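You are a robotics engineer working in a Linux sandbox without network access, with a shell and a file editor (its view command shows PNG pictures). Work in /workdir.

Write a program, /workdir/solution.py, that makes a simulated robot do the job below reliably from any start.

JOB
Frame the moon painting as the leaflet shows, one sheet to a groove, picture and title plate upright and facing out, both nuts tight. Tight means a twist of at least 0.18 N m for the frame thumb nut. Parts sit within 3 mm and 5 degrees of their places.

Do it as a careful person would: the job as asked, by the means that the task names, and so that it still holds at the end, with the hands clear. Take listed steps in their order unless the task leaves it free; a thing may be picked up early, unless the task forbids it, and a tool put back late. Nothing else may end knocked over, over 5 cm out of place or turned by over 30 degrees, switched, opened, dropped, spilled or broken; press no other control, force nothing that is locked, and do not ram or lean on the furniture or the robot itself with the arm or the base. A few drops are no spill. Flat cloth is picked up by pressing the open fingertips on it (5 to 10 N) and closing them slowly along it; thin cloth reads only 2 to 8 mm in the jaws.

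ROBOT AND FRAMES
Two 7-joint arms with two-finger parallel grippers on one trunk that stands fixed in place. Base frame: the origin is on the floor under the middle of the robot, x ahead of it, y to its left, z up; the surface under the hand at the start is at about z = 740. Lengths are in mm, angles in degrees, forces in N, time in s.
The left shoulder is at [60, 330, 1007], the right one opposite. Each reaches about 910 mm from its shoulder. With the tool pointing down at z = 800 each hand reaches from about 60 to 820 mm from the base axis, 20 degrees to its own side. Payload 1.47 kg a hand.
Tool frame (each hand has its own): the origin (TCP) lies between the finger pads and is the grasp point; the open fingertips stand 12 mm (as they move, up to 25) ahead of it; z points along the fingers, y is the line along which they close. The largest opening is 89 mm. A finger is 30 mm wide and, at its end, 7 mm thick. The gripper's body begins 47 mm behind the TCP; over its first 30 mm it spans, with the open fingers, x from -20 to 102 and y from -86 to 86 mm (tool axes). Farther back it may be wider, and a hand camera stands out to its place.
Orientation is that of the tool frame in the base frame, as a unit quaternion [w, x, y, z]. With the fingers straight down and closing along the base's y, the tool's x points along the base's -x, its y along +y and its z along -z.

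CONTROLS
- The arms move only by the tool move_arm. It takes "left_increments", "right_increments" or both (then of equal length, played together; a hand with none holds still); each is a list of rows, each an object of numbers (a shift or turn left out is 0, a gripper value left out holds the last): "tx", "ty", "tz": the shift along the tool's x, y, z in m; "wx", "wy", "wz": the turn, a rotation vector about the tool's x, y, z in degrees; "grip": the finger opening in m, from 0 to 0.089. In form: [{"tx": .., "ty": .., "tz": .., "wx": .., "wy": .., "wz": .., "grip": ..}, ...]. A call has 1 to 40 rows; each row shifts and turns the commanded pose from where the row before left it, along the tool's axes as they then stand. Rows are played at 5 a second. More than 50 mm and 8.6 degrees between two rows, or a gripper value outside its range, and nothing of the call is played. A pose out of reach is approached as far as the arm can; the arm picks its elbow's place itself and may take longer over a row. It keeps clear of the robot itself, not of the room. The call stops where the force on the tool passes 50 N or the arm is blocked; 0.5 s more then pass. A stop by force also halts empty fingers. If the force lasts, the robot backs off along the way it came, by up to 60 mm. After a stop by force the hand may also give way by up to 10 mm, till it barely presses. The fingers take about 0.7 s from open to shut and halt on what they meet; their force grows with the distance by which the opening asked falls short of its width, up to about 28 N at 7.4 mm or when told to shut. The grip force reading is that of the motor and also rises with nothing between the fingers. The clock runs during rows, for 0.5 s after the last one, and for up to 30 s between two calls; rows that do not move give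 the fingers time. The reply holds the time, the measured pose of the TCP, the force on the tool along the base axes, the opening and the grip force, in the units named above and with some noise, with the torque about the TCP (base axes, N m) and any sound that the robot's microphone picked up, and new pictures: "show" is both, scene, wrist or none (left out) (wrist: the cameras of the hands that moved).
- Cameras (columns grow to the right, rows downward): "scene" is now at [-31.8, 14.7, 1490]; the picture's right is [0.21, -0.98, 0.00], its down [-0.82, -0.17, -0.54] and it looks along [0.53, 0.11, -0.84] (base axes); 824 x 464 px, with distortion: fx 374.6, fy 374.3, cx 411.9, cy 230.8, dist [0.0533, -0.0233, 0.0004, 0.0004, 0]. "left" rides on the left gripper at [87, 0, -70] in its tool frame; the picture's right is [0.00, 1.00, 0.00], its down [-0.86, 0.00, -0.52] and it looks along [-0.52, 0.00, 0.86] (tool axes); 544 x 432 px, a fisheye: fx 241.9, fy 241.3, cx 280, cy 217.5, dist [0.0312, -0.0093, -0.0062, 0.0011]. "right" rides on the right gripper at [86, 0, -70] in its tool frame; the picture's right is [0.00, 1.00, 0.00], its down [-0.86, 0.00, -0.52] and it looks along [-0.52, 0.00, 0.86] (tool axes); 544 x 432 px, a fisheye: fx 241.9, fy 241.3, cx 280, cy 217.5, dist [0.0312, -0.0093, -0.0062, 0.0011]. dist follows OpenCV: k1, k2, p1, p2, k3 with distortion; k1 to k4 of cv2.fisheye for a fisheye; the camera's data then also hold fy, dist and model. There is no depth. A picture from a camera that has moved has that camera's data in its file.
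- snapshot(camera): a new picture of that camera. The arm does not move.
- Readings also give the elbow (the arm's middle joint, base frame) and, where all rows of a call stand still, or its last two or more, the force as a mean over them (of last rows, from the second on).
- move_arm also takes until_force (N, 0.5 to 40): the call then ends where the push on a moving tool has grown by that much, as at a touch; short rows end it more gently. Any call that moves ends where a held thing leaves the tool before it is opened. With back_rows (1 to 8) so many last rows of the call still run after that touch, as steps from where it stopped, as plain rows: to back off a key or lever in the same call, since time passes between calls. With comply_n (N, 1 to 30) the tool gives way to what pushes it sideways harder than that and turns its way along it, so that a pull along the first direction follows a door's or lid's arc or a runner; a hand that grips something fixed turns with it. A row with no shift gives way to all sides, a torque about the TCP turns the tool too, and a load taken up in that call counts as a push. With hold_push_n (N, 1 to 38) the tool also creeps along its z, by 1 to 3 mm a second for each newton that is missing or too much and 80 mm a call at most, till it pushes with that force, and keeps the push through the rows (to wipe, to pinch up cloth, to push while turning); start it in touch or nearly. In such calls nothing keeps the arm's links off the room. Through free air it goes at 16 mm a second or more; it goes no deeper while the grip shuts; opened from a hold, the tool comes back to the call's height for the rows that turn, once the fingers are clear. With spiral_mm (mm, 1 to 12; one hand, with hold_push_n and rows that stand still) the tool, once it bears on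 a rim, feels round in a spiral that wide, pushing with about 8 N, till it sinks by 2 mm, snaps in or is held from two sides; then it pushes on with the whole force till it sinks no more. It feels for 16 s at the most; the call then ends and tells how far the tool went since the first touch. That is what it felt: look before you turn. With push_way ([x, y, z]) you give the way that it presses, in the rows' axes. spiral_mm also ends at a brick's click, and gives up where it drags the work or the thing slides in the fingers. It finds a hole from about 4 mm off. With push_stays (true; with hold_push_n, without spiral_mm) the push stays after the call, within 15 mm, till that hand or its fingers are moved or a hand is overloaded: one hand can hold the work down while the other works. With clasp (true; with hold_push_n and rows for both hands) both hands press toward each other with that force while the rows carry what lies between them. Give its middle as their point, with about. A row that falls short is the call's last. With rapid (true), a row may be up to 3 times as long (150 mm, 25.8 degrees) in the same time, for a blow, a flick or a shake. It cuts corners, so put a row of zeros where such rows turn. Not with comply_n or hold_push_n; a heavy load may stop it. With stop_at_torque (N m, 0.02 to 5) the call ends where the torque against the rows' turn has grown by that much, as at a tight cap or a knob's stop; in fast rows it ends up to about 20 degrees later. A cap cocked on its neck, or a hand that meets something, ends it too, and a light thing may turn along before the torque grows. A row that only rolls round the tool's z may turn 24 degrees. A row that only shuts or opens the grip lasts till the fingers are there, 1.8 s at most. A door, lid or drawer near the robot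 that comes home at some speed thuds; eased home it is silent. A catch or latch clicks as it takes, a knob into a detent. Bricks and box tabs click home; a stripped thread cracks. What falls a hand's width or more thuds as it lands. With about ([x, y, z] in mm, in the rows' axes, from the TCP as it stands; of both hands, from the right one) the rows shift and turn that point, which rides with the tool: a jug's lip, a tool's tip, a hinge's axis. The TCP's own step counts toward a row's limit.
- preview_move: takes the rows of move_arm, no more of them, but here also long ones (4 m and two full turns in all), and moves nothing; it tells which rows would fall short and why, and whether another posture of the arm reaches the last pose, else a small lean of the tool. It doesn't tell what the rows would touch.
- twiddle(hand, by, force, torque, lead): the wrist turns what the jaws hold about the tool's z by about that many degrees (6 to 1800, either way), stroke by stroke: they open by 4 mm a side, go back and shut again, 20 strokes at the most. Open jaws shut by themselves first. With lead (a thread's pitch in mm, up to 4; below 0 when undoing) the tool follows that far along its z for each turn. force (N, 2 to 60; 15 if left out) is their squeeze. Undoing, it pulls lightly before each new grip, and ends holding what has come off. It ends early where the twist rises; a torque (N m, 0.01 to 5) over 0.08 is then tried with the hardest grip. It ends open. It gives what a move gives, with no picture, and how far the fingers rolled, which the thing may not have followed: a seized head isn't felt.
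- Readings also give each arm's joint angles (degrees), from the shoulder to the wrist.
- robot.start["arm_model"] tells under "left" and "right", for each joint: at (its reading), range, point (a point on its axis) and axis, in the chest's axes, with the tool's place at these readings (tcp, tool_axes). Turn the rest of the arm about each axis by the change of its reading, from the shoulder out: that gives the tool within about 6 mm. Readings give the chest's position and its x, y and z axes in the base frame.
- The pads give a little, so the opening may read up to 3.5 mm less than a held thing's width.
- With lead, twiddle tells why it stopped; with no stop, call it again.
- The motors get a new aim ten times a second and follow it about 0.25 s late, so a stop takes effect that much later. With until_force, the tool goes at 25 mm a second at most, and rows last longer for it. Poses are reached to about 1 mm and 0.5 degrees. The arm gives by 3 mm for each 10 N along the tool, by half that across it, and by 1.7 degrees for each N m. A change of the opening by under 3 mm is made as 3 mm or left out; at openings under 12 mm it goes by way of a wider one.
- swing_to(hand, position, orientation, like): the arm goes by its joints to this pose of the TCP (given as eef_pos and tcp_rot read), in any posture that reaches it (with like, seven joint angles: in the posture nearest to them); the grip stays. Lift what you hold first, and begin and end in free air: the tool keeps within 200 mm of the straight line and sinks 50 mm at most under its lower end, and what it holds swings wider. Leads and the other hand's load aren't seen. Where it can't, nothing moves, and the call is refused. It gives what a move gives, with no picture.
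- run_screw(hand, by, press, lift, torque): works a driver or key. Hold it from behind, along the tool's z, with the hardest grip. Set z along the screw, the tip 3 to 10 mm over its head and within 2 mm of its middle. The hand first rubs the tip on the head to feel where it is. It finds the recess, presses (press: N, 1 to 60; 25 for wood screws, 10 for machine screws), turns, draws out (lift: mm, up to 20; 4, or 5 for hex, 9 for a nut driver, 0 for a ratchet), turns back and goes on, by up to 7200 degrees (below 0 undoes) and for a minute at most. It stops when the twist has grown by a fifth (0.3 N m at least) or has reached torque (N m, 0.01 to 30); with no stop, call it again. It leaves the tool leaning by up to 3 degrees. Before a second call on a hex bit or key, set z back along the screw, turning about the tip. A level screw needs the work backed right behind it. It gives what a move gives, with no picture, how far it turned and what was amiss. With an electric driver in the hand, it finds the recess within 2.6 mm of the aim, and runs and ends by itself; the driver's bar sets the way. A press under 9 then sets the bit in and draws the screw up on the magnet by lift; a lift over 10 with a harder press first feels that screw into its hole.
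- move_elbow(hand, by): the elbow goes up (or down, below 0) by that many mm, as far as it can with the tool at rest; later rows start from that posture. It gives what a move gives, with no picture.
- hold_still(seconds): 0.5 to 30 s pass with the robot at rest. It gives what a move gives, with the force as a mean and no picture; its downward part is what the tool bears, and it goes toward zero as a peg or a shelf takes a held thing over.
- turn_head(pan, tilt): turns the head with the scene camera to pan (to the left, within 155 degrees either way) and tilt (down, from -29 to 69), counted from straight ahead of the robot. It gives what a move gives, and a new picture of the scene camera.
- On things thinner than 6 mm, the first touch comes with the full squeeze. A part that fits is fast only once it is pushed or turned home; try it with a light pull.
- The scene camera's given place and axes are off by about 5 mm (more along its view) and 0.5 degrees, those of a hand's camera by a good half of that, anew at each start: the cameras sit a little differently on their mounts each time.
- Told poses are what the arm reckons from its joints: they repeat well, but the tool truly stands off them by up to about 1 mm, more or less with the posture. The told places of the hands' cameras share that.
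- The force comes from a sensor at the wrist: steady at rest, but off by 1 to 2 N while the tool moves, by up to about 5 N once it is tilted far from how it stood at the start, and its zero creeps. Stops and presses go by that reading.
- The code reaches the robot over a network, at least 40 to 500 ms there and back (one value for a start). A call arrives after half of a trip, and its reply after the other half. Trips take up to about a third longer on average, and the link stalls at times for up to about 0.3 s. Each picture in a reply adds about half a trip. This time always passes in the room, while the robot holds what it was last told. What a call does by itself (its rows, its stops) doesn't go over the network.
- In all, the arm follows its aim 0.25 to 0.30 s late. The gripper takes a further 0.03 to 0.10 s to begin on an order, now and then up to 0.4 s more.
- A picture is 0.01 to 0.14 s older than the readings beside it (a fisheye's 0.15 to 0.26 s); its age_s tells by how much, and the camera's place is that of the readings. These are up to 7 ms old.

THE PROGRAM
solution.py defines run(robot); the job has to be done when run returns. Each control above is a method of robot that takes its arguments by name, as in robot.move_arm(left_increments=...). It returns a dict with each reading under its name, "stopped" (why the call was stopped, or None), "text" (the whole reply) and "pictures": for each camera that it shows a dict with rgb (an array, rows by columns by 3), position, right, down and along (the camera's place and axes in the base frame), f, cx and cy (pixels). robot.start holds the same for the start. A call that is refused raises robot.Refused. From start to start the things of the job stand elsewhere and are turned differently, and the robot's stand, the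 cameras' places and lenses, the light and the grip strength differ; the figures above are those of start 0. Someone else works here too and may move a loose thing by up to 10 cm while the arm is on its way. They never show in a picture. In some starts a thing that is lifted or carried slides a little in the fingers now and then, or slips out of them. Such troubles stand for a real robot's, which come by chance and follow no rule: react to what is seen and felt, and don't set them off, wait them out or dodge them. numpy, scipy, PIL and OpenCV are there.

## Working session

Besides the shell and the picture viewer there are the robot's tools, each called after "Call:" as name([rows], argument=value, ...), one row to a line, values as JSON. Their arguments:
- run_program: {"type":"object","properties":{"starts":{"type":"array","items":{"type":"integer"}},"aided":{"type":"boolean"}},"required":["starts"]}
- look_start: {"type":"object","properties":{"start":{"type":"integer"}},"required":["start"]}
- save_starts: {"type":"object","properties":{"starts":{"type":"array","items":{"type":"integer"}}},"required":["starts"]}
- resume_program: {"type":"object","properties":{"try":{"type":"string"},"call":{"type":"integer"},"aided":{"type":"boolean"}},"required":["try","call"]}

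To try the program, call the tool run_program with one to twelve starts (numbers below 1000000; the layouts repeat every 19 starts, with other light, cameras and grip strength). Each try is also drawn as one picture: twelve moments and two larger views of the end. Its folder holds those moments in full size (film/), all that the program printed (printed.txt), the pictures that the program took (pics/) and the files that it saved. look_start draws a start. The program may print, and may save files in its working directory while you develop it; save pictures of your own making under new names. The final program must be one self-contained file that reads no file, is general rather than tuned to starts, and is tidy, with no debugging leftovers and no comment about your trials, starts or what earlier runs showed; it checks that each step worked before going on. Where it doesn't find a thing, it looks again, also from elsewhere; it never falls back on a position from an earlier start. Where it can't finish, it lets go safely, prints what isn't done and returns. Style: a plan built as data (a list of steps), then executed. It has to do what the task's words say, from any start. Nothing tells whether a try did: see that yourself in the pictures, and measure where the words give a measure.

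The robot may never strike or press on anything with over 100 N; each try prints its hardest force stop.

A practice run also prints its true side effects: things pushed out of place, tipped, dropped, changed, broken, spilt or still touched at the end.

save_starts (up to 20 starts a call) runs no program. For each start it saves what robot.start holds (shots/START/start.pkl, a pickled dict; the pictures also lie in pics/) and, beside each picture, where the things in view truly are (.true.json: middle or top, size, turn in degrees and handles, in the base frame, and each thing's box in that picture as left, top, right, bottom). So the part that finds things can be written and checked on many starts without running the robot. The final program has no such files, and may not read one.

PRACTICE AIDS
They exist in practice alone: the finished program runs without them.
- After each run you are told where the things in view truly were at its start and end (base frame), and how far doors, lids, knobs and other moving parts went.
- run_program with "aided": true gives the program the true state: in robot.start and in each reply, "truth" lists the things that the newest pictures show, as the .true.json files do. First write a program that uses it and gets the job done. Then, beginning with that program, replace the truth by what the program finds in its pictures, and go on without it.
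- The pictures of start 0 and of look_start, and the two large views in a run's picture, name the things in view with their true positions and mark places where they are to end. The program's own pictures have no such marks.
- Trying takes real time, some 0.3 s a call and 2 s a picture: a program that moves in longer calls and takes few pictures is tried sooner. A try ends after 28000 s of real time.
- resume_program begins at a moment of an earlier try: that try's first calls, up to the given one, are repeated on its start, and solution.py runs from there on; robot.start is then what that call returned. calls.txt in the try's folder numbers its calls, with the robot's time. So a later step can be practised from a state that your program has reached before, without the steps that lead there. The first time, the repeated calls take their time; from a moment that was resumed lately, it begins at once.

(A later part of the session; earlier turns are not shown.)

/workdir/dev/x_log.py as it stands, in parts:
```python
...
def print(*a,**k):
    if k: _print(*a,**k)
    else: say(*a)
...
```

Call:
run_program(starts=[115,116,117,118,119,120,121,122,123,124,125,126])

```text
start 115: the program ran to its end; ended at 1006 s after 377 calls; force stops 0; side effects: none; picture: runs/044_start115/film.png
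truly, at the start (base frame, mm): frame foot middle [570.0, 110.0, 829.0], turned -92.0 degrees; grooved frame side middle [397.0, 174.0, 808.0], turned 112.0 degrees; grooved frame side middle [400.0, 85.0, 808.0], turned 5.0 degrees; backing board middle [605.0, 399.0, 808.0], turned -92.0 degrees; moon painting middle [489.0, -178.0, 808.0], turned -92.0 degrees; window mount middle [505.0, 402.0, 808.0], turned -92.0 degrees; acrylic pane middle [595.0, -180.0, 808.0], turned -92.0 degrees; frame top rail middle [455.0, 113.0, 759.0], turned -92.0 degrees; title plate middle [420.0, -76.0, 767.0], turned -92.0 degrees; frame thumb nut middle [570.0, 280.0, 759.0], turned 95.0 degrees; frame thumb nut middle [478.0, -33.0, 759.0], turned -145.0 degrees; picture frame board middle [540.0, 111.0, 757.0], turned -92.0 degrees; picture frame leaflet middle [846.0, 138.0, 873.0], turned -90.0 degrees
truly, at the end (base frame, mm): frame foot middle [570.0, 110.0, 829.0], turned -92.0 degrees; grooved frame side middle [581.0, 191.0, 824.0], turned -92.0 degrees; grooved frame side middle [575.0, 28.0, 824.0], turned 87.0 degrees; moon painting middle [581.0, 110.0, 826.0], turned -92.0 degrees; window mount middle [575.0, 110.0, 826.0], turned -92.0 degrees; acrylic pane middle [568.0, 111.0, 826.0], turned -92.0 degrees; frame top rail middle [578.0, 110.0, 887.0], turned -92.0 degrees; title plate middle [538.0, 111.0, 779.0], turned -92.0 degrees; frame thumb nut middle [581.0, 193.0, 901.0], turned 76.0 degrees; frame thumb nut middle [575.0, 26.0, 901.0], turned -75.0 degrees
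top rail: the frame is not where it was; looking again.

start 116: the program ran to its end; ended at 1425 s after 507 calls; force stops 0; side effects: none; picture: runs/044_start116/film.png
truly, at the start (base frame, mm): frame foot middle [464.0, 81.0, 829.0], turned -91.0 degrees; grooved frame side middle [653.0, -74.0, 788.0], turned 175.0 degrees; grooved frame side middle [437.0, -93.0, 808.0], turned 142.0 degrees; backing board middle [495.0, 371.0, 808.0], turned -91.0 degrees; moon painting middle [387.0, -208.0, 808.0], turned -91.0 degrees; window mount middle [395.0, 372.0, 808.0], turned -91.0 degrees; acrylic pane middle [492.0, -209.0, 808.0], turned -91.0 degrees; frame top rail middle [349.0, 83.0, 759.0], turned -91.0 degrees; title plate middle [316.0, -107.0, 767.0], turned -91.0 degrees; frame thumb nut middle [449.0, 223.0, 759.0], turned -109.0 degrees; frame thumb nut middle [574.0, 10.0, 759.0], turned 177.0 degrees; picture frame board middle [434.0, 82.0, 757.0], turned -91.0 degrees; picture frame leaflet middle [782.0, 74.0, 873.0], turned -99.0 degrees
truly, at the end (base frame, mm): frame foot middle [457.0, 76.0, 829.0], turned -92.0 degrees; grooved frame side middle [462.0, -6.0, 824.0], turned 88.0 degrees; grooved frame side middle [468.0, 157.0, 824.0], turned -92.0 degrees; moon painting middle [469.0, 76.0, 826.0], turned -92.0 degrees; window mount middle [463.0, 76.0, 826.0], turned -92.0 degrees; acrylic pane middle [456.0, 77.0, 826.0], turned -92.0 degrees; frame top rail middle [465.0, 75.0, 887.0], turned -92.0 degrees; title plate middle [425.0, 78.0, 779.0], turned -92.0 degrees; frame thumb nut middle [462.0, -7.0, 901.0], turned 146.0 degrees; frame thumb nut middle [468.0, 159.0, 901.0], turned 157.0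 degrees
pane: it slipped out of the right hand; looking again.

start 117: the program ran to its end; ended at 967 s after 331 calls; force stops 0; side effects: none; picture: runs/044_start117/film.png
truly, at the start (base frame, mm): frame foot middle [471.0, 204.0, 829.0], turned -90.0 degrees; grooved frame side middle [579.0, 298.0, 808.0], turned -168.0 degrees; grooved frame side middle [441.0, 25.0, 808.0], turned 64.0 degrees; backing board middle [501.0, 494.0, 808.0], turned -90.0 degrees; moon painting middle [396.0, -85.0, 808.0], turned -90.0 degrees; window mount middle [401.0, 495.0, 808.0], turned -90.0 degrees; acrylic pane middle [501.0, -86.0, 808.0], turned -90.0 degrees; frame top rail middle [356.0, 205.0, 759.0], turned -90.0 degrees; title plate middle [325.0, 15.0, 767.0], turned -90.0 degrees; frame thumb nut middle [384.0, 350.0, 759.0], turned -100.0 degrees; frame thumb nut middle [290.0, 97.0, 759.0], turned -7.0 degrees; picture frame board middle [441.0, 204.0, 757.0], turned -90.0 degrees; picture frame leaflet middle [762.0, 257.0, 873.0], turned -88.0 degrees
truly, at the end (base frame, mm): frame foot middle [472.0, 205.0, 829.0], turned -91.0 degrees; grooved frame side middle [481.0, 286.0, 824.0], turned -91.0 degrees; grooved frame side middle [479.0, 123.0, 824.0], turned 89.0 degrees; moon painting middle [483.0, 205.0, 826.0], turned -91.0 degrees; window mount middle [477.0, 204.0, 826.0], turned -91.0 degrees; acrylic pane middle [470.0, 204.0, 826.0], turned -91.0 degrees; frame top rail middle [480.0, 204.0, 887.0], turned 89.0 degrees; title plate middle [440.0, 206.0, 779.0], turned -91.0 degrees; frame thumb nut middle [481.0, 288.0, 901.0], turned -74.0 degrees; frame thumb nut middle [479.0, 121.0, 901.0],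 turned -6.0 degrees

start 118: the program ran to its end; ended at 1396 s after 488 calls; force stops 0; side effects: none; picture: runs/044_start118/film.png
truly, at the start (base frame, mm): frame foot middle [465.0, 110.0, 829.0], turned -90.0 degrees; grooved frame side middle [563.0, 323.0, 808.0], turned 174.0 degrees; grooved frame side middle [499.0, -65.0, 808.0], turned 6.0 degrees; backing board middle [492.0, 400.0, 808.0], turned -90.0 degrees; moon painting middle [392.0, -180.0, 808.0], turned -90.0 degrees; window mount middle [392.0, 400.0, 808.0], turned -90.0 degrees; acrylic pane middle [497.0, -180.0, 808.0], turned -90.0 degrees; frame top rail middle [370.0, 76.0, 759.0], turned -94.0 degrees; title plate middle [320.0, -80.0, 767.0], turned -90.0 degrees; frame thumb nut middle [414.0, 284.0, 759.0], turned -105.0 degrees; frame thumb nut middle [263.0, -30.0, 749.0], turned -72.0 degrees; picture frame board middle [435.0, 110.0, 757.0], turned -90.0 degrees
truly, at the end (base frame, mm): frame foot middle [462.0, 112.0, 829.0], turned -92.0 degrees; grooved frame side middle [473.0, 193.0, 824.0], turned -92.0 degrees; grooved frame side middle [467.0, 30.0, 824.0], turned 88.0 degrees; moon painting middle [473.0, 112.0, 826.0], turned -92.0 degrees; window mount middle [467.0, 112.0, 826.0], turned -92.0 degrees; acrylic pane middle [460.0, 111.0, 826.0], turned -92.0 degrees; frame top rail middle [470.0, 112.0, 887.0], turned -92.0 degrees; title plate middle [431.0, 114.0, 779.0], turned -92.0 degrees; frame thumb nut middle [473.0, 195.0, 901.0], turned -123.0 degrees; frame thumb nut middle [468.0, 29.0, 901.0], turned 67.0 degrees
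right side: it slipped out of the left hand; looking again.
right nut: it slipped out of the right hand; looking again.

start 119: the program ran to its end; ended at 1653 s after 691 calls; force stops 0; side effects: none; picture: runs/044_start119/film.png
truly, at the start (base frame, mm): frame foot middle [456.0, 88.0, 829.0], turned -90.0 degrees; grooved frame side middle [299.0, 312.0, 808.0], turned 98.0 degrees; grooved frame side middle [576.0, 124.0, 808.0], turned 85.0 degrees; backing board middle [485.0, 378.0, 808.0], turned -90.0 degrees; moon painting middle [380.0, -201.0, 808.0], turned -90.0 degrees; window mount middle [385.0, 379.0, 808.0], turned -90.0 degrees; acrylic pane middle [486.0, -202.0, 808.0], turned -90.0 degrees; frame top rail middle [341.0, 89.0, 759.0], turned -90.0 degrees; title plate middle [309.0, -101.0, 767.0], turned -90.0 degrees; frame thumb nut middle [364.0, 235.0, 759.0], turned -34.0 degrees; frame thumb nut middle [258.0, 76.0, 753.0], turned -34.0 degrees; picture frame board middle [426.0, 88.0, 757.0], turned -90.0 degrees
truly, at the end (base frame, mm): frame foot middle [457.0, 87.0, 829.0], turned -90.0 degrees; grooved frame side middle [465.0, 168.0, 824.0], turned -90.0 degrees; grooved frame side middle [465.0, 6.0, 824.0], turned 90.0 degrees; moon painting middle [468.0, 87.0, 826.0], turned -90.0 degrees; window mount middle [462.0, 88.0, 826.0], turned -90.0 degrees; acrylic pane middle [455.0, 86.0, 826.0], turned -90.0 degrees; frame top rail middle [466.0, 87.0, 887.0], turned -90.0 degrees; title plate middle [425.0, 87.0, 779.0], turned -90.0 degrees; frame thumb nut middle [465.0, 170.0, 901.0], turned 22.0 degrees; frame thumb nut middle [465.0, 3.0, 901.0], turned -178.0 degrees
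top rail: the rail is not free to be gripped; looking again.
top rail: the frame is not where it was; looking again.
top rail: the frame is not where it was; looking again.
top rail: the frame is not where it was; looking again.
top rail: the frame is not where it was; looking again.

start 120: the program ran to its end; ended at 1034 s after 344 calls; force stops 0; side effects: none; picture: runs/044_start120/film.png
truly, at the start (base frame, mm): frame foot middle [516.0, 165.0, 829.0], turned -89.0 degrees; grooved frame side middle [624.0, 196.0, 808.0], turned 159.0 degrees; grooved frame side middle [553.0, 13.0, 808.0], turned -2.0 degrees; backing board middle [537.0, 455.0, 808.0], turned -89.0 degrees; moon painting middle [448.0, -126.0, 808.0], turned -89.0 degrees; window mount middle [437.0, 454.0, 808.0], turned -89.0 degrees; acrylic pane middle [553.0, -124.0, 808.0], turned -89.0 degrees; frame top rail middle [401.0, 163.0, 759.0], turned -89.0 degrees; title plate middle [374.0, -28.0, 767.0], turned -89.0 degrees; frame thumb nut middle [434.0, 326.0, 759.0], turned -133.0 degrees; frame thumb nut middle [656.0, 113.0, 751.0], turned 86.0 degrees; picture frame board middle [486.0, 164.0, 757.0], turned -89.0 degrees
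truly, at the end (base frame, mm): frame foot middle [517.0, 166.0, 829.0], turned -89.0 degrees; grooved frame side middle [523.0, 248.0, 824.0], turned -89.0 degrees; grooved frame side middle [526.0, 85.0, 824.0], turned 91.0 degrees; moon painting middle [528.0, 166.0, 826.0], turned -89.0 degrees; window mount middle [522.0, 166.0, 826.0], turned -89.0 degrees; acrylic pane middle [515.0, 166.0, 826.0], turned -89.0 degrees; frame top rail middle [525.0, 166.0, 887.0], turned -89.0 degrees; title plate middle [485.0, 166.0, 779.0], turned -89.0 degrees; frame thumb nut middle [523.0, 250.0, 901.0], turned 35.0 degrees; frame thumb nut middle [526.0, 83.0, 901.0], turned 150.0 degrees

start 121: the program ran to its end; ended at 1239 s after 430 calls; force stops 0; side effects: none; picture: runs/044_start121/film.png
truly, at the start (base frame, mm): frame foot middle [515.0, 218.0, 829.0], turned -91.0 degrees; grooved frame side middle [689.0, 102.0, 785.0], turned 167.0 degrees; grooved frame side middle [342.0, 206.0, 808.0], turned -149.0 degrees; backing board middle [545.0, 508.0, 808.0], turned -91.0 degrees; moon painting middle [439.0, -71.0, 808.0], turned -91.0 degrees; window mount middle [446.0, 509.0, 808.0], turned -91.0 degrees; acrylic pane middle [544.0, -72.0, 808.0], turned -91.0 degrees; frame top rail middle [400.0, 219.0, 759.0], turned -91.0 degrees; title plate middle [368.0, 30.0, 767.0], turned -91.0 degrees; frame thumb nut middle [413.0, 371.0, 759.0], turned 83.0 degrees; frame thumb nut middle [507.0, 16.0, 759.0], turned 99.0 degrees; picture frame board middle [485.0, 218.0, 757.0], turned -91.0 degrees
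truly, at the end (base frame, mm): frame foot middle [512.0, 217.0, 829.0], turned -91.0 degrees; grooved frame side middle [518.0, 135.0, 824.0], turned 89.0 degrees; grooved frame side middle [522.0, 298.0, 824.0], turned -91.0 degrees; moon painting middle [523.0, 218.0, 826.0], turned -91.0 degrees; window mount middle [516.0, 217.0, 826.0], turned -92.0 degrees; acrylic pane middle [510.0, 217.0, 826.0], turned -91.0 degrees; frame top rail middle [520.0, 216.0, 887.0], turned 89.0 degrees; title plate middle [480.0, 217.0, 779.0], turned -91.0 degrees; frame thumb nut middle [522.0, 300.0, 901.0], turned 112.0 degrees; frame thumb nut middle [518.0, 134.0, 901.0], turned 83.0 degrees

start 122: the program ran to its end; ended at 1150 s after 402 calls; force stops 0; side effects: none; picture: runs/044_start122/film.png
truly, at the start (base frame, mm): frame foot middle [412.0, 159.0, 829.0], turned -90.0 degrees; grooved frame side middle [240.0, 359.0, 808.0], turned -53.0 degrees; grooved frame side middle [598.0, 91.0, 762.0], turned -116.0 degrees; backing board middle [438.0, 449.0, 808.0], turned -90.0 degrees; moon painting middle [340.0, -131.0, 808.0], turned -90.0 degrees; window mount middle [338.0, 449.0, 808.0], turned -90.0 degrees; acrylic pane middle [445.0, -131.0, 808.0], turned -90.0 degrees; frame top rail middle [299.0, 167.0, 759.0], turned -109.0 degrees; title plate middle [267.0, -31.0, 767.0], turned -90.0 degrees; frame thumb nut middle [342.0, 315.0, 759.0], turned -112.0 degrees; frame thumb nut middle [528.0, 256.0, 759.0], turned 143.0 degrees; picture frame board middle [382.0, 159.0, 757.0], turned -90.0 degrees; picture frame leaflet middle [734.0, 172.0, 873.0], turned -80.0 degrees
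truly, at the end (base frame, mm): frame foot middle [413.0, 160.0, 829.0], turned -91.0 degrees; grooved frame side middle [422.0, 242.0, 824.0], turned -90.0 degrees; grooved frame side middle [421.0, 78.0, 824.0], turned 90.0 degrees; moon painting middle [424.0, 160.0, 826.0], turned -91.0 degrees; window mount middle [418.0, 159.0, 826.0], turned -91.0 degrees; acrylic pane middle [412.0, 160.0, 826.0], turned -91.0 degrees; frame top rail middle [421.0, 160.0, 887.0], turned 89.0 degrees; title plate middle [382.0, 160.0, 779.0], turned -90.0 degrees; frame thumb nut middle [422.0, 243.0, 901.0], turned 152.0 degrees; frame thumb nut middle [421.0, 76.0, 901.0], turned 125.0 degrees

start 123: the program ran to its end; ended at 1285 s after 439 calls; force stops 0; side effects: none; picture: runs/044_start123/film.png
truly, at the start (base frame, mm): frame foot middle [520.0, 135.0, 829.0], turned -93.0 degrees; grooved frame side middle [396.0, 353.0, 808.0], turned 33.0 degrees; grooved frame side middle [614.0, 14.0, 808.0], turned -39.0 degrees; backing board middle [560.0, 424.0, 808.0], turned -93.0 degrees; moon painting middle [434.0, -151.0, 808.0], turned -93.0 degrees; window mount middle [460.0, 428.0, 808.0], turned -93.0 degrees; acrylic pane middle [540.0, -156.0, 808.0], turned -93.0 degrees; frame top rail middle [405.0, 140.0, 759.0], turned -93.0 degrees; title plate middle [367.0, -48.0, 767.0], turned -93.0 degrees; frame thumb nut middle [471.0, 289.0, 759.0], turned 88.0 degrees; frame thumb nut middle [325.0, -22.0, 759.0], turned 128.0 degrees; picture frame board middle [490.0, 137.0, 757.0], turned -93.0 degrees; picture frame leaflet middle [832.0, 175.0, 873.0], turned -76.0 degrees
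truly, at the end (base frame, mm): frame foot middle [521.0, 134.0, 829.0], turned -94.0 degrees; grooved frame side middle [535.0, 215.0, 824.0], turned -95.0 degrees; grooved frame side middle [524.0, 52.0, 824.0], turned 86.0 degrees; moon painting middle [533.0, 134.0, 826.0], turned -94.0 degrees; window mount middle [526.0, 133.0, 826.0], turned -94.0 degrees; acrylic pane middle [519.0, 135.0, 826.0], turned -94.0 degrees; frame top rail middle [530.0, 134.0, 887.0], turned -94.0 degrees; title plate middle [490.0, 136.0, 779.0], turned -94.0 degrees; frame thumb nut middle [523.0, 50.0, 901.0], turned 128.0 degrees; frame thumb nut middle [535.0, 217.0, 901.0], turned 110.0 degrees
right side: it slipped out of the right hand; looking again.

start 124: the program ran to its end; ended at 1032 s after 377 calls; force stops 0; side effects: none; picture: runs/044_start124/film.png
truly, at the start (base frame, mm): frame foot middle [513.0, 130.0, 829.0], turned -91.0 degrees; grooved frame side middle [604.0, 241.0, 808.0], turned 31.0 degrees; grooved frame side middle [376.0, 23.0, 808.0], turned 128.0 degrees; backing board middle [545.0, 420.0, 808.0], turned -91.0 degrees; moon painting middle [435.0, -158.0, 808.0], turned -91.0 degrees; window mount middle [445.0, 422.0, 808.0], turned -91.0 degrees; acrylic pane middle [541.0, -160.0, 808.0], turned -91.0 degrees; frame top rail middle [392.0, 168.0, 759.0], turned 67.0 degrees; title plate middle [365.0, -57.0, 767.0], turned -91.0 degrees; frame thumb nut middle [510.0, 270.0, 759.0], turned -17.0 degrees; frame thumb nut middle [506.0, -25.0, 759.0], turned -106.0 degrees; picture frame board middle [483.0, 131.0, 757.0], turned -91.0 degrees; picture frame leaflet middle [764.0, 131.0, 873.0],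 turned -91.0 degrees
truly, at the end (base frame, mm): frame foot middle [513.0, 128.0, 829.0], turned -91.0 degrees; grooved frame side middle [519.0, 47.0, 824.0], turned 89.0 degrees; grooved frame side middle [522.0, 209.0, 824.0], turned -92.0 degrees; moon painting middle [524.0, 127.0, 826.0], turned -91.0 degrees; window mount middle [518.0, 128.0, 826.0], turned -91.0 degrees; acrylic pane middle [511.0, 128.0, 826.0], turned -91.0 degrees; frame top rail middle [521.0, 128.0, 887.0], turned 89.0 degrees; title plate middle [480.0, 129.0, 779.0], turned -91.0 degrees; frame thumb nut middle [522.0, 211.0, 901.0], turned 80.0 degrees; frame thumb nut middle [519.0, 44.0, 901.0], turned 88.0 degrees
top rail: the rail is not where it was; looking again.

start 125: the program ran to its end; ended at 1469 s after 561 calls; force stops 0; side effects: none; picture: runs/044_start125/film.png
truly, at the start (base frame, mm): frame foot middle [526.0, 264.0, 829.0], turned -89.0 degrees; grooved frame side middle [550.0, 105.0, 808.0], turned -134.0 degrees; grooved frame side middle [346.0, 231.0, 808.0], turned -102.0 degrees; backing board middle [549.0, 554.0, 808.0], turned -89.0 degrees; moon painting middle [457.0, -27.0, 808.0], turned -89.0 degrees; window mount middle [449.0, 553.0, 808.0], turned -89.0 degrees; acrylic pane middle [562.0, -26.0, 808.0], turned -89.0 degrees; frame top rail middle [411.0, 262.0, 759.0], turned -89.0 degrees; title plate middle [383.0, 72.0, 767.0], turned -89.0 degrees; frame thumb nut middle [417.0, 426.0, 759.0], turned 162.0 degrees; frame thumb nut middle [628.0, 182.0, 759.0], turned 41.0 degrees; picture frame board middle [496.0, 263.0, 757.0], turned -89.0 degrees
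truly, at the end (base frame, mm): frame foot middle [528.0, 263.0, 829.0], turned -89.0 degrees; grooved frame side middle [537.0, 182.0, 824.0], turned 90.0 degrees; grooved frame side middle [535.0, 344.0, 824.0], turned -89.0 degrees; moon painting middle [539.0, 263.0, 826.0], turned -89.0 degrees; window mount middle [533.0, 263.0, 826.0], turned -89.0 degrees; acrylic pane middle [526.0, 263.0, 826.0], turned -89.0 degrees; frame top rail middle [535.0, 263.0, 887.0], turned 91.0 degrees; title plate middle [496.0, 263.0, 779.0], turned -89.0 degrees; frame thumb nut middle [535.0, 346.0, 901.0], turned 146.0 degrees; frame thumb nut middle [537.0, 179.0, 901.0], turned -11.0 degrees
right nut: it slipped out of the left hand; looking again.
right nut: it slipped out of the left hand; looking again.

start 126: the program ran to its end; ended at 1023 s after 368 calls; force stops 0; side effects: none; picture: runs/044_start126/film.png
truly, at the start (base frame, mm): frame foot middle [410.0, 253.0, 829.0], turned -91.0 degrees; grooved frame side middle [238.0, 379.0, 808.0], turned -91.0 degrees; grooved frame side middle [527.0, 295.0, 808.0], turned -107.0 degrees; backing board middle [443.0, 542.0, 808.0], turned -91.0 degrees; moon painting middle [332.0, -35.0, 808.0], turned -91.0 degrees; window mount middle [343.0, 544.0, 808.0], turned -91.0 degrees; acrylic pane middle [437.0, -38.0, 808.0], turned -91.0 degrees; frame top rail middle [295.0, 255.0, 759.0], turned -91.0 degrees; title plate middle [262.0, 66.0, 767.0], turned -91.0 degrees; frame thumb nut middle [389.0, 432.0, 759.0], turned 12.0 degrees; frame thumb nut middle [517.0, 218.0, 759.0], turned 127.0 degrees; picture frame leaflet middle [707.0, 149.0, 873.0], turned -78.0 degrees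; picture frame board middle [380.0, 254.0, 757.0], turned -91.0 degrees
truly, at the end (base frame, mm): frame foot middle [411.0, 254.0, 829.0], turned -93.0 degrees; grooved frame side middle [423.0, 335.0, 824.0], turned -92.0 degrees; grooved frame side middle [415.0, 172.0, 824.0], turned 87.0 degrees; moon painting middle [423.0, 253.0, 826.0], turned -93.0 degrees; window mount middle [415.0, 253.0, 826.0], turned -93.0 degrees; acrylic pane middle [409.0, 253.0, 826.0], turned -93.0 degrees; frame top rail middle [419.0, 254.0, 887.0], turned -93.0 degrees; title plate middle [379.0, 255.0, 779.0], turned -93.0 degrees; frame thumb nut middle [423.0, 337.0, 901.0], turned -8.0 degrees; frame thumb nut middle [415.0, 170.0, 901.0], turned 150.0 degrees
painting: it slipped out of the left hand; looking again.
```

```bash
cd /workdir && ls runs/044_start116 runs/044_start116/film; ls runs/044_start116/pics | tail -8; cat runs/044_start116/printed.txt; ls dev; history | tail -3
```

```text
runs/044_start116:
calls.txt
film
film.png
pics
printed.txt
solution.py

runs/044_start116/film:
00_0s.png
01_31s.png
02_65s.png
03_143s.png
04_228s.png
05_327s.png
06_449s.png
07_622s.png
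08_813s.png
09_1062s.png
10_1266s.png
11_1425s.png
548_right.json
548_right.png
551_right.json
551_right.png
557_right.json
557_right.png
562_right.json
562_right.png
pane: it slipped out of the right hand; looking again.
build.sh
cal1.pkl
cal1.py
cal2.py
drift.py
dv.py
e1.py
e2.py
e3.py
e4.py
ed.py
fake.py
fing.py
geo.py
gt_0.pkl
gt_23.pkl
lg.sh
lib0.py
mont.py
scene_19.pkl
scene_20.pkl
scene_21.pkl
scene_23.pkl
scene_24.pkl
scene_25.pkl
scene_26.pkl
scene_27.pkl
scene_30.pkl
scene_33.pkl
scene_34.pkl
scene_35.pkl
t72.py
t_aims.py
t_board.py
t_cal.py
t_cal2.py
t_cal3.py
t_col.py
t_faint.py
t_fallen.py
t_flats.py
t_flip.py
t_flip2.py
t_flip3.py
t_glass.py
t_glass2.py
t_groove.py
t_held.py
t_heldnut.py
t_heldnut2.py
t_inner.py
t_leaf.py
t_maps.py
t_model.py
t_names.py
t_near.py
t_nomove.py
t_nut.py
t_nutaim.py
t_nutpic.py
t_pane.py
t_pane2.py
t_parts.py
t_plan.py
t_plate.py
t_rail.py
t_rim.py
t_rim2.py
t_scene.py
t_search.py
t_sheetstat.py
t_sheetstat2.py
t_side.py
t_sides.py
t_tint.py
t_told.py
t_told2.py
t_top.py
t_track.py
t_track2.py
t_v.py
v1.py
x_drop.py
x_flip.py
x_log.py
x_noise.py
x_phys.py
x_phys2.py
x_phys3.py
x_probe.py
x_slip.py
x_steps.py
x_survey.py
xlib.py
```

View /workdir/runs/044_start116/film.png

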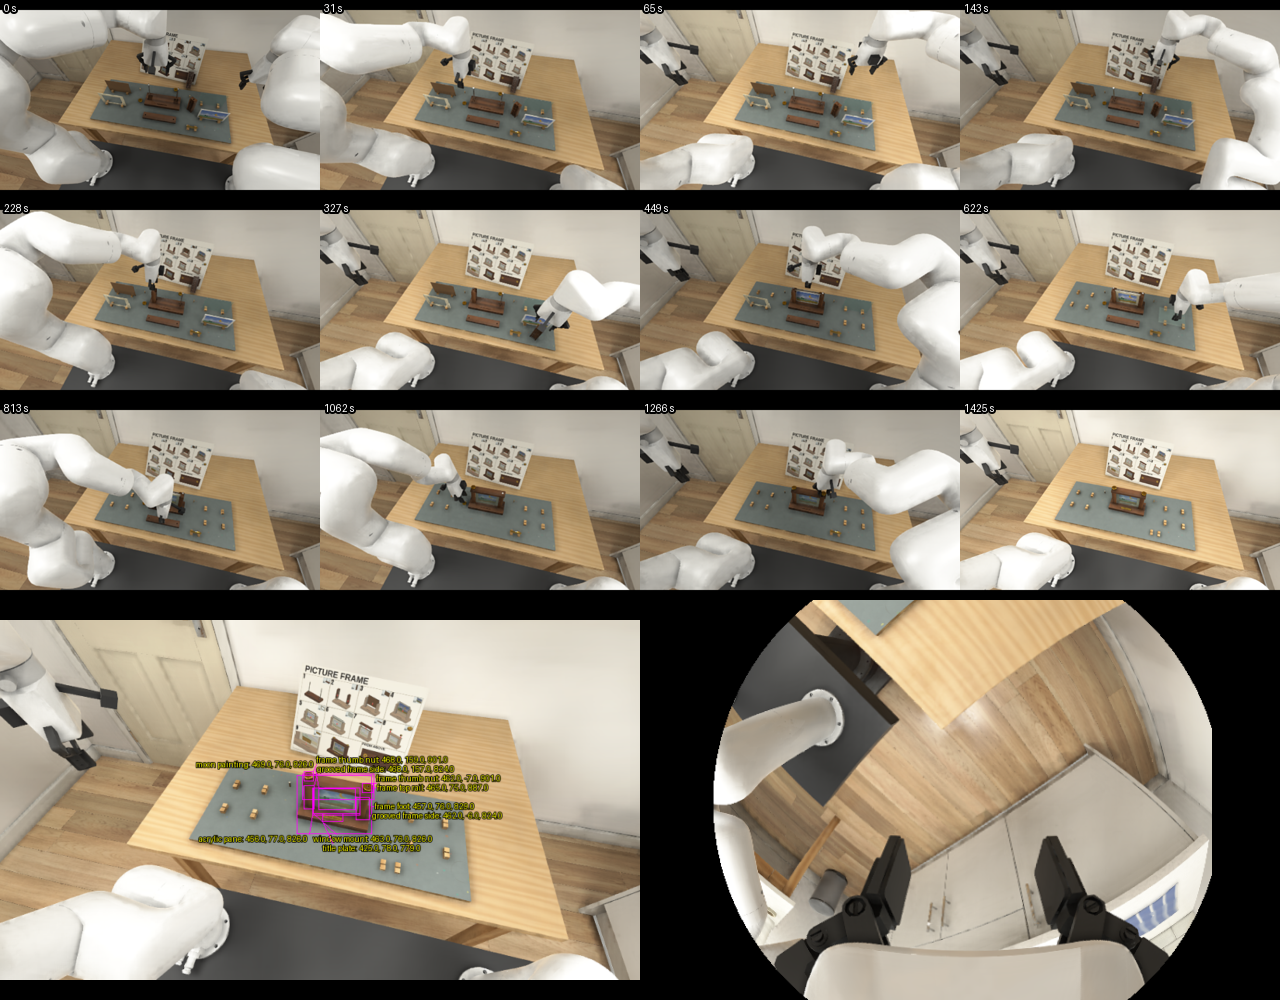

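```bash
cd /workdir && python3 -c "
from PIL import Image
out=Image.new('RGB',(1500,1000))
for i,r in enumerate(['044_start116','041_start87']):
    im=Image.open(f'runs/{r}/film.png').convert('RGB')
    import numpy as np
    a=np.array(im).astype(int)[600:,:640]
    m=(a[...,0]>200)&(a[...,2]>200)&(a[...,1]<90)
    ys,xs=np.nonzero(m); cx,cy=int(xs.mean()),int(ys.mean())
    print(r,xs.min(),xs.max(),ys.min(),ys.max())
    out.paste(im.crop((cx-75,cy+600-50,cx+75,cy+600+50)).resize((750,500),Image.LANCZOS),(0,500*i))
    import glob
    f=sorted(glob.glob(f'runs/{r}/film/11_*'))[0]
    e=Image.open(f).convert('RGB'); s=e.width/640; print(e.size)
    out.paste(e.crop((int((cx-75)*s),int((cy-20-50)*s),int((cx+75)*s),int((cy-20+50)*s))).resize((750,500),Image.LANCZOS),(750,500*i))
out.save('/tmp/marks.png')
"
cat > /tmp/rel.py <<'E'
import numpy as np
# foot x,y,turn ; parts
D={
115:((570,110,-92),dict(sl=(581,191,-92),sr=(575,28,87),paint=(581,110,-92),mount=(575,110,-92),pane=(568,111,-92),rail=(578,110,-92),plate=(538,111,-92),nl=(581,193,None),nr=(575,26,None)),(570,110)),
116:((457,76,-92),dict(sl=(468,157,-92),sr=(462,-6,88),paint=(469,76,-92),mount=(463,76,-92),pane=(456,77,-92),rail=(465,75,-92),plate=(425,78,-92),nl=(468,159,None),nr=(462,-7,None)),(464,81)),
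117:((472,205,-91),dict(sl=(481,286,-91),sr=(479,123,89),paint=(483,205,-91),mount=(477,204,-91),pane=(470,204,-91),rail=(480,204,89),plate=(440,206,-91),nl=(481,288,None),nr=(479,121,None)),(471,204)),
118:((462,112,-92),dict(sl=(473,193,-92),sr=(467,30,88),paint=(473,112,-92),mount=(467,112,-92),pane=(460,111,-92),rail=(470,112,-92),plate=(431,114,-92),nl=(473,195,None),nr=(468,29,None)),(465,110)),
119:((457,87,-90),dict(sl=(465,168,-90),sr=(465,6,90),paint=(468,87,-90),mount=(462,88,-90),pane=(455,86,-90),rail=(466,87,-90),plate=(425,87,-90),nl=(465,170,None),nr=(465,3,None)),(456,88)),
120:((517,166,-89),dict(sl=(523,248,-89),sr=(526,85,91),paint=(528,166,-89),mount=(522,166,-89),pane=(515,166,-89),rail=(525,166,-89),plate=(485,166,-89),nl=(523,250,None),nr=(526,83,None)),(516,165)),
121:((512,217,-91),dict(sl=(522,298,-91),sr=(518,135,89),paint=(523,218,-91),mount=(516,217,-92),pane=(510,217,-91),rail=(520,216,89),plate=(480,217,-91),nl=(522,300,None),nr=(518,134,None)),(515,218)),
122:((413,160,-91),dict(sl=(422,242,-90),sr=(421,78,90),paint=(424,160,-91),mount=(418,159,-91),pane=(412,160,-91),rail=(421,160,89),plate=(382,160,-90),nl=(422,243,None),nr=(421,76,None)),(412,159)),
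123:((521,134,-94),dict(sl=(535,215,-95),sr=(524,52,86),paint=(533,134,-94),mount=(526,133,-94),pane=(519,135,-94),rail=(530,134,-94),plate=(490,136,-94),nl=(535,217,None),nr=(523,50,None)),(520,135)),
124:((513,128,-91),dict(sl=(522,209,-92),sr=(519,47,89),paint=(524,127,-91),mount=(518,128,-91),pane=(511,128,-91),rail=(521,128,89),plate=(480,129,-91),nl=(522,211,None),nr=(519,44,None)),(513,130)),
125:((528,263,-89),dict(sl=(535,344,-89),sr=(537,182,90),paint=(539,263,-89),mount=(533,263,-89),pane=(526,263,-89),rail=(535,263,91),plate=(496,263,-89),nl=(535,346,None),nr=(537,179,None)),(526,264)),
126:((411,254,-93),dict(sl=(423,335,-92),sr=(415,172,87),paint=(423,253,-93),mount=(415,253,-93),pane=(409,253,-93),rail=(419,254,-93),plate=(379,255,-93),nl=(423,337,None),nr=(415,170,None)),(410,253)),
}
rows={}
for s,(f,p,f0) in D.items():
    a=np.radians(f[2]+90);R=np.array([[np.cos(a),np.sin(a)],[-np.sin(a),np.cos(a)]])
    print(s,'foot moved %.1f'%np.hypot(f[0]-f0[0],f[1]-f0[1]),' '.join('%s(%.0f,%.0f)'%(k,*(R@(np.array(v[:2])-f[:2]))) for k,v in p.items()))
    for k,v in p.items(): rows.setdefault(k,[]).append(R@(np.array(v[:2])-f[:2]))
for k,v in rows.items():
    v=np.array(v);m=np.median(v,0);print(k,m.round(1),'max dev %.1f'%np.linalg.norm(v-m,axis=1).max())
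E
python3 /tmp/rel.py
```

```text
044_start116 297 375 165 243
(640, 400)
041_start87 246 341 151 234
(640, 400)
115 foot moved 0.0 sl(8,81) sr(8,-82) paint(11,0) mount(5,0) pane(-2,1) rail(8,0) plate(-32,-0) nl(8,83) nr(8,-84)
116 foot moved 8.6 sl(8,81) sr(8,-82) paint(12,0) mount(6,0) pane(-1,1) rail(8,-1) plate(-32,1) nl(8,83) nr(8,-83)
117 foot moved 1.4 sl(8,81) sr(8,-82) paint(11,0) mount(5,-1) pane(-2,-1) rail(8,-1) plate(-32,0) nl(8,83) nr(8,-84)
118 foot moved 3.6 sl(8,81) sr(8,-82) paint(11,0) mount(5,0) pane(-2,-1) rail(8,0) plate(-31,1) nl(8,83) nr(9,-83)
119 foot moved 1.4 sl(8,81) sr(8,-81) paint(11,0) mount(5,1) pane(-2,-1) rail(9,0) plate(-32,0) nl(8,83) nr(8,-84)
120 foot moved 1.4 sl(7,82) sr(8,-81) paint(11,-0) mount(5,-0) pane(-2,0) rail(8,-0) plate(-32,1) nl(7,84) nr(8,-83)
121 foot moved 3.2 sl(9,81) sr(7,-82) paint(11,1) mount(4,0) pane(-2,-0) rail(8,-1) plate(-32,-1) nl(9,83) nr(7,-83)
122 foot moved 1.4 sl(8,82) sr(9,-82) paint(11,0) mount(5,-1) pane(-1,-0) rail(8,0) plate(-31,-1) nl(8,83) nr(9,-84)
123 foot moved 1.4 sl(8,82) sr(9,-82) paint(12,1) mount(5,-1) pane(-2,1) rail(9,1) plate(-31,-0) nl(8,84) nr(8,-84)
124 foot moved 2.0 sl(8,81) sr(7,-81) paint(11,-1) mount(5,0) pane(-2,-0) rail(8,0) plate(-33,0) nl(8,83) nr(7,-84)
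125 foot moved 2.2 sl(8,81) sr(8,-81) paint(11,-0) mount(5,-0) pane(-2,0) rail(7,-0) plate(-32,1) nl(8,83) nr(8,-84)
126 foot moved 1.4 sl(8,82) sr(8,-82) paint(12,-0) mount(4,-1) pane(-2,-1) rail(8,0) plate(-32,-1) nl(8,84) nr(8,-84)
sl [ 8.1 81.3] max dev 1.0
sr [  7.9 -81.7] max dev 1.6
paint [11.   0.2] max dev 1.2
mount [ 5. -0.] max dev 1.2
pane [-2. -0.] max dev 1.4
rail [8.  0.1] max dev 1.1
plate [-32.    0.2] max dev 1.3
nl [ 8.  83.2] max dev 0.9
nr [  7.9 -83.7] max dev 1.6
```

View /tmp/marks.png

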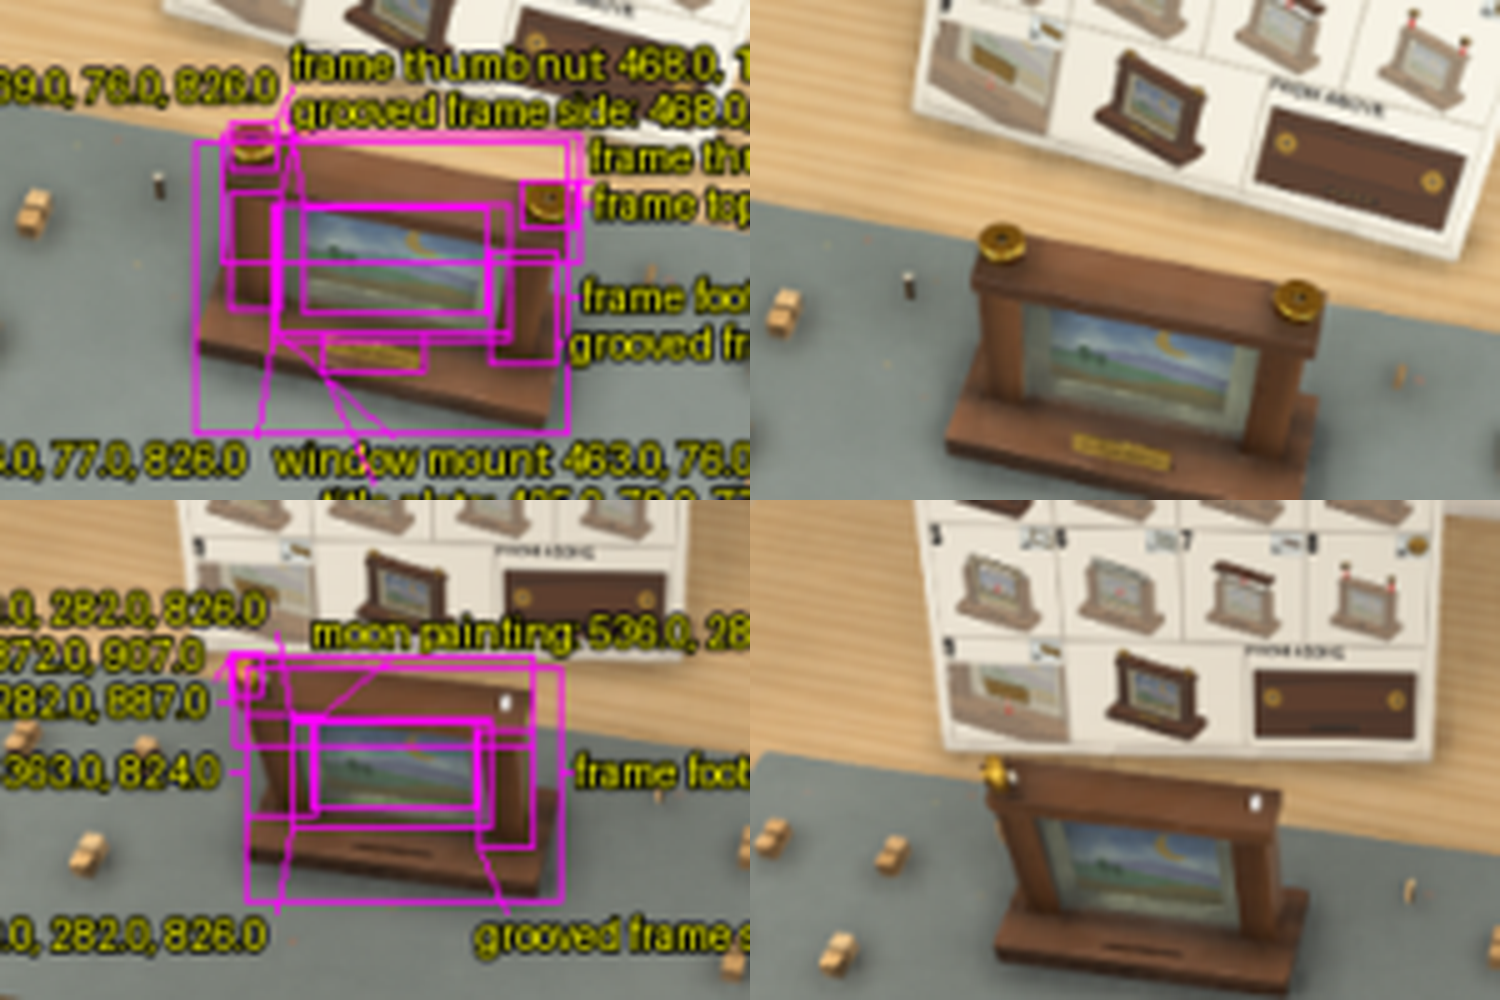

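```bash
cd /workdir && python3 - <<'E'
from PIL import Image, ImageDraw
import glob,re
out=Image.new('RGB',(4*400,3*330))
for i,s in enumerate(range(115,127)):
    fs=sorted(glob.glob(f'runs/044_start{s}/pics/*.png'),key=lambda f:int(re.search(r'/(\d+)_[a-z]+\.png',f).group(1)))
    fs=[f for f in fs if 'scene' not in f]
    im=Image.open(fs[-1]).convert('RGB').crop((120,40,440,304)).rotate(180).resize((400,330),Image.LANCZOS)
    ImageDraw.Draw(im).text((4,4),str(s),fill=(255,255,0))
    out.paste(im,(400*(i%4),330*(i//4)))
out.save('/tmp/ends2.png')
E
for s in $(seq 115 126); do echo "== $s"; grep -i twiddle runs/044_start$s/calls.txt | tail -12 | cut -c1-170 | grep -i "torque" | tail -4; done 2>/dev/null | head -70
grep -n "not where it was\|not free to be gripped" solution.py; grep -n "^ATTEMPTS\|^TRIES\|attempt" solution.py | head -20
```

```text
== 115
== 116
== 117
== 118
== 119
== 120
== 121
== 122
== 123
== 124
== 125
== 126
1331:    """A part is not where it was thought to be."""
1333:    def __init__(self, part, how='is not where it was'):
1919:            raise Missed(part, 'is not free to be gripped')
2182:                raise Trouble('the frame is not where it was')
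2123:    def attempt(self, worker):
2254:    def attempt(self, worker):
2305:    attempts, upset = dict.fromkeys(plan, 0), False
2307:        attempts[step] += 1
2308:        if attempts[step] > 30:
2314:                step.attempt(worker)
```

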